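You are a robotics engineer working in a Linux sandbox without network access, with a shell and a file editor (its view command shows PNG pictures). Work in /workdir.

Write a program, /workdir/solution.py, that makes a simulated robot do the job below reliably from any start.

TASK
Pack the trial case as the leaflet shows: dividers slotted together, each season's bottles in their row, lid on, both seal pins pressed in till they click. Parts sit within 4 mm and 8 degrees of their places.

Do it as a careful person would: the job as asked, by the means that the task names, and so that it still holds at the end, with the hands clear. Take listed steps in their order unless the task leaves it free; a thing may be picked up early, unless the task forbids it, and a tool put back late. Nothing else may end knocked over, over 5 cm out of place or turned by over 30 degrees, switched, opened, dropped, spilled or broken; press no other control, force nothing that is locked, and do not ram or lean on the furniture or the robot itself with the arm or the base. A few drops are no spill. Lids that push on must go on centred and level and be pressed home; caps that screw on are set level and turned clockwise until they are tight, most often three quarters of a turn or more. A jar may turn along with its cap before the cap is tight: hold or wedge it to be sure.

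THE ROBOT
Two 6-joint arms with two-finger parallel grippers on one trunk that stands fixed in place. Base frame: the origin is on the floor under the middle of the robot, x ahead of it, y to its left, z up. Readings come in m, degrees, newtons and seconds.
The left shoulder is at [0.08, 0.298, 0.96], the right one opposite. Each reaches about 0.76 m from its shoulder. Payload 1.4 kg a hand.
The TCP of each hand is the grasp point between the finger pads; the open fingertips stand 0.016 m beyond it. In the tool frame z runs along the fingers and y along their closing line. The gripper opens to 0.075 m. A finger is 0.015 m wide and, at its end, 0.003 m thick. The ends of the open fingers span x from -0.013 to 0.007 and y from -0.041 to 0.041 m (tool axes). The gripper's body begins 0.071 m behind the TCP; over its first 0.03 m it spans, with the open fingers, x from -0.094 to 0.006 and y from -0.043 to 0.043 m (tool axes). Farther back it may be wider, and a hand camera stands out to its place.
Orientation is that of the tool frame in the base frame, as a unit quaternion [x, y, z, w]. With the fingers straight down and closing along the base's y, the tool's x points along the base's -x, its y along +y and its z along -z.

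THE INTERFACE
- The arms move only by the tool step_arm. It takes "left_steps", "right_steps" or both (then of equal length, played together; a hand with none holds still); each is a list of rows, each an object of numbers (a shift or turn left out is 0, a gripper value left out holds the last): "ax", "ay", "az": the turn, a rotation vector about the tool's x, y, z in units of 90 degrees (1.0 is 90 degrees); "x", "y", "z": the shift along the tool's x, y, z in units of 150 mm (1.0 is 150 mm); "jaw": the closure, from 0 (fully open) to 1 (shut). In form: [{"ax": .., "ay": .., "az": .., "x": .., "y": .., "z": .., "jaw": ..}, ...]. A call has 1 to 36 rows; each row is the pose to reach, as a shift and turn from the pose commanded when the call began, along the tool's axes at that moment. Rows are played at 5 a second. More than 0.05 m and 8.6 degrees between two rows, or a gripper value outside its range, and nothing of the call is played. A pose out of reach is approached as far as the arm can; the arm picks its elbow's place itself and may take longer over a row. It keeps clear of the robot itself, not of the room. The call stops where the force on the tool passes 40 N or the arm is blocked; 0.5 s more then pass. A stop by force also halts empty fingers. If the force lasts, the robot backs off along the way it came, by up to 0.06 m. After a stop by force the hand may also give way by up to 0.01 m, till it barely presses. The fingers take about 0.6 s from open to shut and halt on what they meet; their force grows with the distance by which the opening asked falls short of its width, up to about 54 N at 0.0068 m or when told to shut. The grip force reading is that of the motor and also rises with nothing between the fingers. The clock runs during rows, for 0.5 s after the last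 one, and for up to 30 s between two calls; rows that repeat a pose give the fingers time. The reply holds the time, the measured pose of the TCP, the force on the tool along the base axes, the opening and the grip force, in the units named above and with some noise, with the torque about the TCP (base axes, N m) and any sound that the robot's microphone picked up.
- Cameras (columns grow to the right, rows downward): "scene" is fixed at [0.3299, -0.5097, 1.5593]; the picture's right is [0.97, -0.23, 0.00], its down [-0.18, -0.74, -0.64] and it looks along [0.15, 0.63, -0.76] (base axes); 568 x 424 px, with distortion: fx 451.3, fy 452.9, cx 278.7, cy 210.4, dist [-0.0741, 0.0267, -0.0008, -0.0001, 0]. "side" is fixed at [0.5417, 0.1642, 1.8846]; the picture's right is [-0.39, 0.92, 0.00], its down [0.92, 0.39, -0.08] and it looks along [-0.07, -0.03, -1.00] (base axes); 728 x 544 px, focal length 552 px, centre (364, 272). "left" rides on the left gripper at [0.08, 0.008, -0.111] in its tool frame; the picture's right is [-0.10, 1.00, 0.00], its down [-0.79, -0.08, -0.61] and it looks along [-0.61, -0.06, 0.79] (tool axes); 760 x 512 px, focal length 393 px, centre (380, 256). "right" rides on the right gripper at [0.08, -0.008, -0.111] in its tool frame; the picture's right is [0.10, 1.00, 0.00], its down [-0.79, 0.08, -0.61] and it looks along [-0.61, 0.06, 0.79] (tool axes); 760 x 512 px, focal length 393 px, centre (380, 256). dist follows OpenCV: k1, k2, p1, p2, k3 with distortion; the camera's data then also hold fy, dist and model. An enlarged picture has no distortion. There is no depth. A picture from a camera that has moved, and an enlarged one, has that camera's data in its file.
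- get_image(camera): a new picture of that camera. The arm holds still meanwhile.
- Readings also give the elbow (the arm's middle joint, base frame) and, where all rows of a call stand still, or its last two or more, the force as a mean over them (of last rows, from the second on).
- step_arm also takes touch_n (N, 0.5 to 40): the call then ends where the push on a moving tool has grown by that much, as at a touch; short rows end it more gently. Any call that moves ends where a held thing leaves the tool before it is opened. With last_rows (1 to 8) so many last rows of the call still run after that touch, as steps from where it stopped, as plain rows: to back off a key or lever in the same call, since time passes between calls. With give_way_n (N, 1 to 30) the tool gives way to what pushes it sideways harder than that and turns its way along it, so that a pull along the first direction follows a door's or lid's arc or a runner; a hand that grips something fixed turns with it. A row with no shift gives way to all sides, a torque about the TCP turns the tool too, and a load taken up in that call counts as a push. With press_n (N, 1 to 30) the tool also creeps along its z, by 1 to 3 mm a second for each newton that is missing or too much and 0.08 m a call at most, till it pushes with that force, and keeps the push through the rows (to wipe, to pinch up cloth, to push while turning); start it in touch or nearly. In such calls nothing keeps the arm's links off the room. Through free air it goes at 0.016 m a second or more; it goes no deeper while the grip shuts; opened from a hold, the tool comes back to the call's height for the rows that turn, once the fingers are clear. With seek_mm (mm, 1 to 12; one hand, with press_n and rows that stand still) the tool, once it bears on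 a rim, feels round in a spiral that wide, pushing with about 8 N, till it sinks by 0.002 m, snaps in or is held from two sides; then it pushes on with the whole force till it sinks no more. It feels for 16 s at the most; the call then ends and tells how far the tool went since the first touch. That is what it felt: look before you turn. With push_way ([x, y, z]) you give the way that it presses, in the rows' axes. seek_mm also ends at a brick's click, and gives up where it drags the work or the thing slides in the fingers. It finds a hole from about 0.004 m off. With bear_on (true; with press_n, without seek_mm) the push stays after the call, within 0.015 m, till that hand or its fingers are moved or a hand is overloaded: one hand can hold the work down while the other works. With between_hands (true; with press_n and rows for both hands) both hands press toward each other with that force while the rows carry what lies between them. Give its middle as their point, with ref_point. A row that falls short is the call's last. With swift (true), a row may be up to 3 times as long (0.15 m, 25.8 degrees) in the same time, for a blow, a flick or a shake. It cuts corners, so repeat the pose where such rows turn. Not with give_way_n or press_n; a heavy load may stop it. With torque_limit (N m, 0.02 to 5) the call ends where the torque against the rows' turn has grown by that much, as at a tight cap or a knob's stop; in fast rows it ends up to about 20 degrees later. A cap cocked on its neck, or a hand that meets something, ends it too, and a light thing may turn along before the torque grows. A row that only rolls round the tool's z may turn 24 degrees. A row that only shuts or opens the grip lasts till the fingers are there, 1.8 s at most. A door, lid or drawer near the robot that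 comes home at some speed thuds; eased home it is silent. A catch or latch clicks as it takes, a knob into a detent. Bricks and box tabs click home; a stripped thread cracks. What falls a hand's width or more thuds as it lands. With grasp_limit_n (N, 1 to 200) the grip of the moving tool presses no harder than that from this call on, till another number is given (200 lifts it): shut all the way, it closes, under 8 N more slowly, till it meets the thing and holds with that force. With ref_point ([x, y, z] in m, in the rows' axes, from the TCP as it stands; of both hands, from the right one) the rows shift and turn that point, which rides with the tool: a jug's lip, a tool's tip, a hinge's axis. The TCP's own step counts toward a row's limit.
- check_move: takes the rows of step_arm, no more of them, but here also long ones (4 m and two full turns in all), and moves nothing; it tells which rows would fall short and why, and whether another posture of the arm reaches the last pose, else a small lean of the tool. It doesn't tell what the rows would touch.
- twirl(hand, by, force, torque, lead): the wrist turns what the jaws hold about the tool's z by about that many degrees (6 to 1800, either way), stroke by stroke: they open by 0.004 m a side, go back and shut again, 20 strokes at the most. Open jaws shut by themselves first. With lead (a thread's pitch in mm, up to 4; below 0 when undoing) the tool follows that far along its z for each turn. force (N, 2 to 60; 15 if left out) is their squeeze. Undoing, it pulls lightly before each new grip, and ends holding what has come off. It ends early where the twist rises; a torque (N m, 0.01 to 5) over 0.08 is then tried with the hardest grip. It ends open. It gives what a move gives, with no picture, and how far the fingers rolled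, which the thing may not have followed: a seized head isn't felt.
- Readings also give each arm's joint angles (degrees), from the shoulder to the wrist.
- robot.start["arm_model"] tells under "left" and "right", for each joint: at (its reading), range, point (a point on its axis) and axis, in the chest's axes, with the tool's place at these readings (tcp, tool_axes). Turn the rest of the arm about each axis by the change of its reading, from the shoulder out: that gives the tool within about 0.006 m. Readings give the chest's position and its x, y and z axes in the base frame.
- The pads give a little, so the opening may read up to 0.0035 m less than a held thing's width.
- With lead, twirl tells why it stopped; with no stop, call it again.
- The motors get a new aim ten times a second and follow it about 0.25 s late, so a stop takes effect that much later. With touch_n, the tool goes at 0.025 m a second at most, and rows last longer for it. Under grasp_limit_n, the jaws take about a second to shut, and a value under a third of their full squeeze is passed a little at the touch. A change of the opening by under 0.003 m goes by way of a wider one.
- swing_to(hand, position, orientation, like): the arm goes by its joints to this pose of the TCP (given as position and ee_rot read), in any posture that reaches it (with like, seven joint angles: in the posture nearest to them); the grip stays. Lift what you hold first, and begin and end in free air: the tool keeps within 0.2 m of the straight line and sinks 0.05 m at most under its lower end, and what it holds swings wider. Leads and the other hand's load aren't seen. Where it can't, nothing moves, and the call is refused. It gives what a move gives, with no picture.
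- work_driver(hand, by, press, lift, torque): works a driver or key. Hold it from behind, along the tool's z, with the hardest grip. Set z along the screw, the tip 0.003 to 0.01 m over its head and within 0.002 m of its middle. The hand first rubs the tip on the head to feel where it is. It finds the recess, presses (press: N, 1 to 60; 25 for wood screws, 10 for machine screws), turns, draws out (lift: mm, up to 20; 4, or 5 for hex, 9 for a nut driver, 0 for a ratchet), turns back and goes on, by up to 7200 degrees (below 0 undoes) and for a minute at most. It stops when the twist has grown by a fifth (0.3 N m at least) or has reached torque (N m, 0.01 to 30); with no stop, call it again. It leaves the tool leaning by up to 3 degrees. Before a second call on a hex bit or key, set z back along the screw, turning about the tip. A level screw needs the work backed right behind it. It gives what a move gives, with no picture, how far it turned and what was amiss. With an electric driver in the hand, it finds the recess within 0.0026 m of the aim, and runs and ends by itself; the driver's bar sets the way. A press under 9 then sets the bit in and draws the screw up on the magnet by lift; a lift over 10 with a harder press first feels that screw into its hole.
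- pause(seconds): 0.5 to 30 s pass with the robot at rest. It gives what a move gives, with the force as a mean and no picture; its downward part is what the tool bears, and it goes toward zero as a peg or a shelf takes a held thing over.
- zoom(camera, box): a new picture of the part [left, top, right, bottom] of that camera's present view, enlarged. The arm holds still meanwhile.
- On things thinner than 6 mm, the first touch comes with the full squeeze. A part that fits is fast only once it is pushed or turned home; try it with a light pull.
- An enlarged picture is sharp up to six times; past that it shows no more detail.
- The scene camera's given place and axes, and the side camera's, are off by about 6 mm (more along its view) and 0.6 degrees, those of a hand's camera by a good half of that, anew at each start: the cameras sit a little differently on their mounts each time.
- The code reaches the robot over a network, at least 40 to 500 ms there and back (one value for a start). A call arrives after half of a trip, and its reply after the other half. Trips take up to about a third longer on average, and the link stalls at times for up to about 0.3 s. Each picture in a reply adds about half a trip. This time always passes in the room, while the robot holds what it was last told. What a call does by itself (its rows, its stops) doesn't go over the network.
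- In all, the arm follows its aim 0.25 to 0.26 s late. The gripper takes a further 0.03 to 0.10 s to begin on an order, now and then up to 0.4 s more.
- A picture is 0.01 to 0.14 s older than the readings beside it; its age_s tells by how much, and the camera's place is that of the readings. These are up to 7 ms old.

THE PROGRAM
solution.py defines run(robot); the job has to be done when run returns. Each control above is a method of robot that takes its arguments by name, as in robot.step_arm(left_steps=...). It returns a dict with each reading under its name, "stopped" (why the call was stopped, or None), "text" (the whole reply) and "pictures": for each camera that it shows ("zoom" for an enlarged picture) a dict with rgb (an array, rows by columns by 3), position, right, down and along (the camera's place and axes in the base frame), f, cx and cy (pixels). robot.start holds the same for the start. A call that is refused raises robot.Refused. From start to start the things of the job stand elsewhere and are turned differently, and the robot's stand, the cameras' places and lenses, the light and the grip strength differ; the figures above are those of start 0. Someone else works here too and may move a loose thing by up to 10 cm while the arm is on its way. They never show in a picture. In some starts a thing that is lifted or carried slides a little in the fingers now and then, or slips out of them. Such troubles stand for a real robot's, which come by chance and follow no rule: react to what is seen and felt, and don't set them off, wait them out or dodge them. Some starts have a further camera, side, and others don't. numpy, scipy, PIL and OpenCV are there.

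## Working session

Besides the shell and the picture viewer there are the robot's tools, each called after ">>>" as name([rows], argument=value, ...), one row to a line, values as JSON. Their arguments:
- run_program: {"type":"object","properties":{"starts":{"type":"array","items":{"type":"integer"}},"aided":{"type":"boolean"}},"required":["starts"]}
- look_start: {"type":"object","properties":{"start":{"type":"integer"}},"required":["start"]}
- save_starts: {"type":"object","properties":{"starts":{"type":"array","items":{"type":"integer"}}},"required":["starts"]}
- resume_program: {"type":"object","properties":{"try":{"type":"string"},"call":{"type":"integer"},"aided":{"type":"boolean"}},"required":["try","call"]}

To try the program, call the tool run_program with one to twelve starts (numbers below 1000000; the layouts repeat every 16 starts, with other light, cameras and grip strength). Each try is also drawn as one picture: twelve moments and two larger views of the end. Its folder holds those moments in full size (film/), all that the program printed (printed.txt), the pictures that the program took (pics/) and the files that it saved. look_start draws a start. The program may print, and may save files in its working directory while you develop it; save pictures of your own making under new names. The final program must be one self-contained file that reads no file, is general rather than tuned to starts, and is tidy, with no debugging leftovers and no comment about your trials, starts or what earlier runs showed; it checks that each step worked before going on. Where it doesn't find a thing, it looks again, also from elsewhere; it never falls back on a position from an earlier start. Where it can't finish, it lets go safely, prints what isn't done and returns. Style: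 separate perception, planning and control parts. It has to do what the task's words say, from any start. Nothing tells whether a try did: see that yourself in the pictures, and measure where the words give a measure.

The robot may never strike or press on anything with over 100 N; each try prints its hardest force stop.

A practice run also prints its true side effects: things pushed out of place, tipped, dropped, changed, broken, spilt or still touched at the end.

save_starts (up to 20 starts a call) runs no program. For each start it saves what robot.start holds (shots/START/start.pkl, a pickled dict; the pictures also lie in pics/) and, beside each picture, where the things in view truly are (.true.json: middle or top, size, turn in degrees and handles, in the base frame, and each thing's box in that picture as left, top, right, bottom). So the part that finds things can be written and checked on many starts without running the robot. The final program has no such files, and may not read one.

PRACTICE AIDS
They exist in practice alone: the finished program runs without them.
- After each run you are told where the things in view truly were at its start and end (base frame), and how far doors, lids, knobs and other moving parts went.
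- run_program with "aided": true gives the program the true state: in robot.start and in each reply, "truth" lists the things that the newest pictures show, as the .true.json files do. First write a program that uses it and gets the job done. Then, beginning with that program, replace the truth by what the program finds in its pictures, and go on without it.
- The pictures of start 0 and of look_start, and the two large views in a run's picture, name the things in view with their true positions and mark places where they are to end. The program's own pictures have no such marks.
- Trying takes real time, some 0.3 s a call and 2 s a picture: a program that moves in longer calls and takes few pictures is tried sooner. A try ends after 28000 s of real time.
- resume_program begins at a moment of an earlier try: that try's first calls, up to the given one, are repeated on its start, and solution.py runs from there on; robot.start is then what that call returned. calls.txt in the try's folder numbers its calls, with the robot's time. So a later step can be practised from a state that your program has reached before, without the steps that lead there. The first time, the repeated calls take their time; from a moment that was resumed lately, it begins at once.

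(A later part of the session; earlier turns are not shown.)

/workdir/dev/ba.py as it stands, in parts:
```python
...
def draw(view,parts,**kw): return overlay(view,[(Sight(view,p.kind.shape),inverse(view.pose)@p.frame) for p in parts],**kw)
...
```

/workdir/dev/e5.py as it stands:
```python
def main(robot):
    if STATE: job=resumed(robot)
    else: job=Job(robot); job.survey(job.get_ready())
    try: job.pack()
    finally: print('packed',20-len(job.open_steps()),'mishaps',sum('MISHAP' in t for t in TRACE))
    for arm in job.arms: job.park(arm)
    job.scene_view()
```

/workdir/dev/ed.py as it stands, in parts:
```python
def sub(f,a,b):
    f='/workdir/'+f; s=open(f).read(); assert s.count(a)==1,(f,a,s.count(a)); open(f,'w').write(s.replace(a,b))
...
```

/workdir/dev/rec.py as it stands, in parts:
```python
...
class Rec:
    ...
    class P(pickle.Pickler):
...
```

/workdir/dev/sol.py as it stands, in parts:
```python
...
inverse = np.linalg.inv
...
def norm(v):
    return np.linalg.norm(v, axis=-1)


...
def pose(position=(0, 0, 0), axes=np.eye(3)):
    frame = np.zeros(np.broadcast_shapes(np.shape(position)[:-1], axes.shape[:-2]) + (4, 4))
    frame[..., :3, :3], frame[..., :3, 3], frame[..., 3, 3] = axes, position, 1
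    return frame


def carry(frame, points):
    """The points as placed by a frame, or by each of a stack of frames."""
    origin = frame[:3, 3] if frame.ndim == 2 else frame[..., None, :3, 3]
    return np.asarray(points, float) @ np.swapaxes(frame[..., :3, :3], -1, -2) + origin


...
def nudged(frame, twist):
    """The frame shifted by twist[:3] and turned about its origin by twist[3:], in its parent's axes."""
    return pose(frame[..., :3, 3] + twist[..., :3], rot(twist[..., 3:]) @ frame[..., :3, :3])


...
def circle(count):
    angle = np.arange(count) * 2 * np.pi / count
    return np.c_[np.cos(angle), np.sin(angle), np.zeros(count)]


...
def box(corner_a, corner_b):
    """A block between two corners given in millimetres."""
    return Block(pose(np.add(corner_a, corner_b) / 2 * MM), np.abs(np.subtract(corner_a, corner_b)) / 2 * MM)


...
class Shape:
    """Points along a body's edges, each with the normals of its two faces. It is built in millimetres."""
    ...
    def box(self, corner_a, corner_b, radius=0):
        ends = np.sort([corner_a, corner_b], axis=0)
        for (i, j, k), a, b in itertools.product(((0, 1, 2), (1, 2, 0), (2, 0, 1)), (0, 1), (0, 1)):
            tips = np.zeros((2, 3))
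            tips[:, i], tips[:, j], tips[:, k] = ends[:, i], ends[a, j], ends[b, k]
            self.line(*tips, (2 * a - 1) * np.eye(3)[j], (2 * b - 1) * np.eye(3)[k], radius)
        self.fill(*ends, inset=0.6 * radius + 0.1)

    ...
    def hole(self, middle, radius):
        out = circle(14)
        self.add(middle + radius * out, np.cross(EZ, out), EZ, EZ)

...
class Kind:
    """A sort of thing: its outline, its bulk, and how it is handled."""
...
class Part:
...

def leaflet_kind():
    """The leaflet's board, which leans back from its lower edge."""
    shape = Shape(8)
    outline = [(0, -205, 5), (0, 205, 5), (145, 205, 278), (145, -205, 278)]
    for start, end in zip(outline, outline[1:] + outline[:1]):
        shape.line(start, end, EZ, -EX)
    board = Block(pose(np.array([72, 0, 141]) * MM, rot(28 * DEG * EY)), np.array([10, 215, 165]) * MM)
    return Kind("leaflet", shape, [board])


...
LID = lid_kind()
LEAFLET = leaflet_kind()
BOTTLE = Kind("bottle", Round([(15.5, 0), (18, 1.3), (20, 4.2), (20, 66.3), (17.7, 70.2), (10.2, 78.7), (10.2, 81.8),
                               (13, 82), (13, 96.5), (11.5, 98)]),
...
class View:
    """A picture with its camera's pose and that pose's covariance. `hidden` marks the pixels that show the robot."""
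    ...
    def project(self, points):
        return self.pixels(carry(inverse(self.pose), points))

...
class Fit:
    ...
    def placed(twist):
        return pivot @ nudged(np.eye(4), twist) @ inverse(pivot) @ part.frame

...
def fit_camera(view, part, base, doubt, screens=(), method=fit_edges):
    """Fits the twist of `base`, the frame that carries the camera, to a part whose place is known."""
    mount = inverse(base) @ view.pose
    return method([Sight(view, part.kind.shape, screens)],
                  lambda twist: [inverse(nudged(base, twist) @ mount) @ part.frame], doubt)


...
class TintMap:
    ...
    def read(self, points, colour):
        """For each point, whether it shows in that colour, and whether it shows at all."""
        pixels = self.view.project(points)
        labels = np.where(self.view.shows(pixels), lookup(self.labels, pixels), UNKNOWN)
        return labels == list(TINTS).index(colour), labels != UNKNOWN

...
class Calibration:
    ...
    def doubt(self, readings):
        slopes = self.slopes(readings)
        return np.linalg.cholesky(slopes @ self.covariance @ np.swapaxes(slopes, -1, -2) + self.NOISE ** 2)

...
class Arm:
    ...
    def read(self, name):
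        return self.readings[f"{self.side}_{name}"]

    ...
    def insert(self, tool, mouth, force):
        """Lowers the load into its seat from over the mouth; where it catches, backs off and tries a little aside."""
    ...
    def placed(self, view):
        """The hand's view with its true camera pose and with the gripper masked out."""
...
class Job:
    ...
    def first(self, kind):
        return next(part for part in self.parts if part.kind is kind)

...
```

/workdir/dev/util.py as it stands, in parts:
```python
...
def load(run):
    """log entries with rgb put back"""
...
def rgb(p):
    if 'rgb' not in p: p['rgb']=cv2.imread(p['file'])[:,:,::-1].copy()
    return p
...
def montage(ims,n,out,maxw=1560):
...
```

```bash
cd /workdir && cat > tmp/p2.py <<'E'
import sys; sys.path.insert(0,'dev')
from ed import *
sub('src/c_models.py','''def leaflet_kind():
''','''def closed_case_kind():
    """The case with its lid on, drawn finely about the holes for the pins."""
    shape = Shape(6)
    shape.box((-75.5, -98.8, 49.4), (75.5, 98.8, 109), 1)
    shape.box((-9.1, -40.1, 109), (9.1, 40.1, 129.3), 3.6)
    shape.step = 1.5
    for s in (-1, 1):
        shape.box((-16, s * 98.8, 46.1), (16, s * 135, 57.3))
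        shape.hole((0, s * 122.1, 57.3), 4.6)
    return Kind("case", shape, [])


def leaflet_kind():
''')
sub('src/c_models.py','LEAFLET = leaflet_kind()\n','CLOSED_CASE = closed_case_kind()\nLEAFLET = leaflet_kind()\n')
sub('src/b_shapes.py','out = circle(14)','out = circle(int(4.4 * radius))')
E
python3 tmp/p2.py; dev/build.sh dev/rec.py dev/e5.py; cat > dev/rv.py <<'E'
"""rebuilds views of a run from its marks: job_at(run,call), view_at(run,call)"""
from ba import *
import sol, io, zlib, types, functools, re
np.set_printoptions(precision=1,suppress=True,linewidth=220)
@functools.cache
def opened(run):
    run=glob.glob('/workdir/runs/'+run)[0]; return load(run),pickle.load(open(run+'/marks.pkl','rb'))[0],open(run+'/trace.txt').read()
def job_at(run,call):
    log,M,_=opened(run); n,b=max((m for m in M.values() if m[0]<=call),key=lambda m:m[0])
    class Q(pickle.Unpickler):
        def persistent_load(s,k): return None if k=='ROBOT' else getattr(sol,k)
    job=Q(io.BytesIO(zlib.decompress(b))).load()
    for i in range(n,call+1): job.arms[0].readings.update({k:v for k,v in log[i][2].items() if k!='pictures'})
    return job
def view_at(run,call,job=None):
    log=opened(run)[0]; job=job or job_at(run,call); (cam,p),=log[call][2]['pictures'].items()
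    for i in range(max(call-4,0),call+1): job.arms[0].readings.update({k:v for k,v in log[i][2].items() if k!='pictures'})
    arm=job.arms[cam=='right']; v=View(rgb(p)); v.reading,v.opening=arm.reading,arm.opening; return job,arm,arm.placed(v)
def calls(run,pat): return [int(m[1]) for m in re.finditer(r'\[(\d+) \d+s\] '+pat,opened(run)[2])]
E
cd dev; export OMP_NUM_THREADS=1; python3 - <<'E'
from rv import *
ims=[]
for run in ('013_start4','013_start2','013_start0','013_start8'):
    c0=calls(run,'SIGHT place lid')[-1]
    for c in [c for c in calls(run,'cam') if c>=c0-1][:16]:
        job,arm,v=view_at(run,c); lid=job.first(LID); P=Part(CLOSED_CASE,job.case.frame); T=v.pose@inverse(arm.mount)
        f=fit_camera(v,P,T,arm.calibration.doubt(v.reading))
        if f.shown>30: print(c,arm.side[0],f.twist/U,round(f.support,2),f.shown,end='; ')
        if run in('013_start4','013_start2') and f.shown>100 and c>c0:
            v.pose=nudged(T,f.twist)@arm.mount; E=carry(P.frame,[(0,.122,.06),(0,-.122,.06)]); e=E[np.argmin(norm(v.project(E)-v.centre))]; q=np.clip(v.project(e),90,v.size-90); ims.append(draw(v,[P],box=(*(q-90),*(q+90)),k=2))
    print()
montage(ims[::2][:8],4,'/workdir/tmp/a.png')
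E
```

```text
509 l [ 0.9  0.2  0.8  0.1 -0.2 -0.1] 0.91 112; 510 r [-0.3  0.2  0.2  0.2  0.  -0. ] 0.95 335; 512 l [ 1.1 -0.2  0.6 -0.1 -0.2 -0.1] 0.88 120; 519 l [ 1.2  1.2  1.1 -0.1 -0.1 -0. ] 0.93 70; 520 r [ 0.3  0.1 -0.2 -0.  -0.   0. ] 0.92 137; 527 l [ 1.1  1.3  1.  -0.1 -0.  -0.1] 0.78 71; 528 r [ 0.2  0.1 -0.2 -0.   0.   0. ] 0.92 137; 530 l [ 1.   0.5  0.6 -0.  -0.  -0.1] 0.74 94; 542 l [ 1.   0.7  0.7 -0.  -0.  -0.1] 0.75 90; 545 r [ 0.8  0.1 -0.5 -0.2  0.2  0.1] 0.74 45; 554 l [-0.4 -0.1  0.3  0.2  0.1 -0.1] 0.91 279; 555 r [ 0.8  0.2  0.3  0.1  0.  -0. ] 0.91 274; 565 l [-0.4 -0.2  0.3  0.2  0.2 -0.2] 0.89 279; 566 r [-0.7 -0.3 -0.2  0.3 -0.  -0.1] 0.72 277; 596 l [ 1.2  1.   0.   0.  -0.2  0.1] 0.87 56; 
532 l [-1.6 -0.2  1.5  0.3 -0.1  0. ] 0.79 107; 533 r [-0.4  0.5  0.   0.2  0.1  0.1] 0.92 200; 536 l [ 0.  -0.2 -0.3 -0.2  0.1  0.1] 0.6 128; 545 l [-1.   1.1  0.6 -0.1 -0.  -0. ] 0.93 70; 546 r [-0.6  0.8 -0.1  0.2  0.1  0.3] 0.85 135; 553 l [-1.1  1.   0.8 -0.1 -0.   0. ] 0.74 69; 554 r [-0.5  0.5 -0.1  0.1  0.1  0.2] 0.84 135; 556 l [-0.7  1.3  0.4 -0.  -0.  -0. ] 0.78 110; 566 l [-1.1  2.4  0.4 -0.1 -0.  -0. ] 0.71 106; 568 r [-0.6  0.3 -0.3  0.1 -0.1  0.1] 0.84 71; 577 l [-0.2  0.4  0.2  0.3  0.1  0.1] 0.82 287; 578 r [-0.2 -0.5  0.3  0.1 -0.1  0. ] 0.86 262; 589 l [0.3 0.4 0.2 0.3 0.1 0. ] 0.77 287; 590 r [-0.8 -0.1  0.   0.1 -0.1  0.1] 0.81 284; 592 r [ 0.2 -0.7  0.2  0.1 -0.1  0.1] 0.73 283; 603 r [-0.6 -0.7 -0.   0.1 -0.   0.1] 0.77 270; 
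637 l [ 0.1  0.2  0.3  0.1 -0.   0. ] 0.8 103; 638 r [-0.3  0.3  0.2  0.1  0.   0.2] 0.88 318; 640 l [ 1.2  0.5  0.4 -0.1 -0.1  0.3] 0.68 48; 647 l [-0.1 -0.4  0.1 -0.1  0.   0. ] 0.36 71; 648 r [ 0.2  0.2  0.4  0.1 -0.2 -0. ] 0.94 123; 658 l [-0.4  2.9  0.3 -0.  -0.1  0.1] 0.79 70; 659 r [ 0.2  0.2  0.4  0.1 -0.2 -0. ] 0.94 123; 661 l [-0.7  3.5  0.7  0.1 -0.   0. ] 0.61 80; 672 l [-0.3  2.5  0.3 -0.  -0.1  0.1] 0.77 70; 674 l [-0.8  1.2 -0.5 -0.4  0.1 -0.1] 0.66 225; 682 l [-0.1  0.4 -0.2  0.1  0.1 -0.1] 0.82 261; 683 r [ 0.1 -0.3  0.2  0.1 -0.1 -0.1] 0.73 335; 693 l [-0.9 -0.4 -0.3  0.1 -0.  -0.1] 0.72 264; 694 r [-0.  -0.4  0.1  0.1 -0.  -0.1] 0.67 335; 697 r [-0.3  0.3  0.7  0.2  0.  -0.1] 0.82 302; 707 r [-1.   0.2  0.6  0.2  0.  -0. ] 0.79 293; 
501 l [ 0.7 -0.5  1.   0.1 -0.3  0. ] 0.86 99; 502 r [-0.2  0.3  0.6  0.1 -0.1  0.1] 0.92 174; 504 l [-0.1  0.6  0.3 -0.2 -0.1  0.1] 0.86 108; 512 l [ 0.1  1.4  0.7 -0.3 -0.1  0.1] 0.91 71; 513 r [ 0.6 -0.2  0.5  0.  -0.2 -0.2] 0.93 122; 520 l [ 0.1  0.7  0.3 -0.2 -0.1  0.1] 0.79 72; 521 r [ 0.6 -0.1  0.5  0.  -0.2 -0.1] 0.93 122; 523 l [ 0.1  1.8  0.8 -0.2 -0.1  0.2] 0.78 85; 535 l [ 0.1  1.1  0.6 -0.2 -0.1  0.1] 0.77 70; 538 l [-0.2  1.3  0.2 -0.3 -0.   0.1] 0.78 74; 547 l [ 0.4  0.4  0.2  0.  -0.1 -0.1] 0.83 42; 548 r [-0.1 -0.1 -0.   0.1  0.1 -0.1] 0.84 323; 559 l [ 0.3  0.  -0.1  0.2 -0.1 -0.1] 0.88 62; 560 r [-0.1 -0.2 -0.1  0.1  0.1 -0.1] 0.81 323; 562 l [ 0.5  1.  -0.5  0.1  0.  -0. ] 0.75 78; 573 l [ 0.3 -0.  -0.2  0.1 -0.  -0.1] 0.77 72; 
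```

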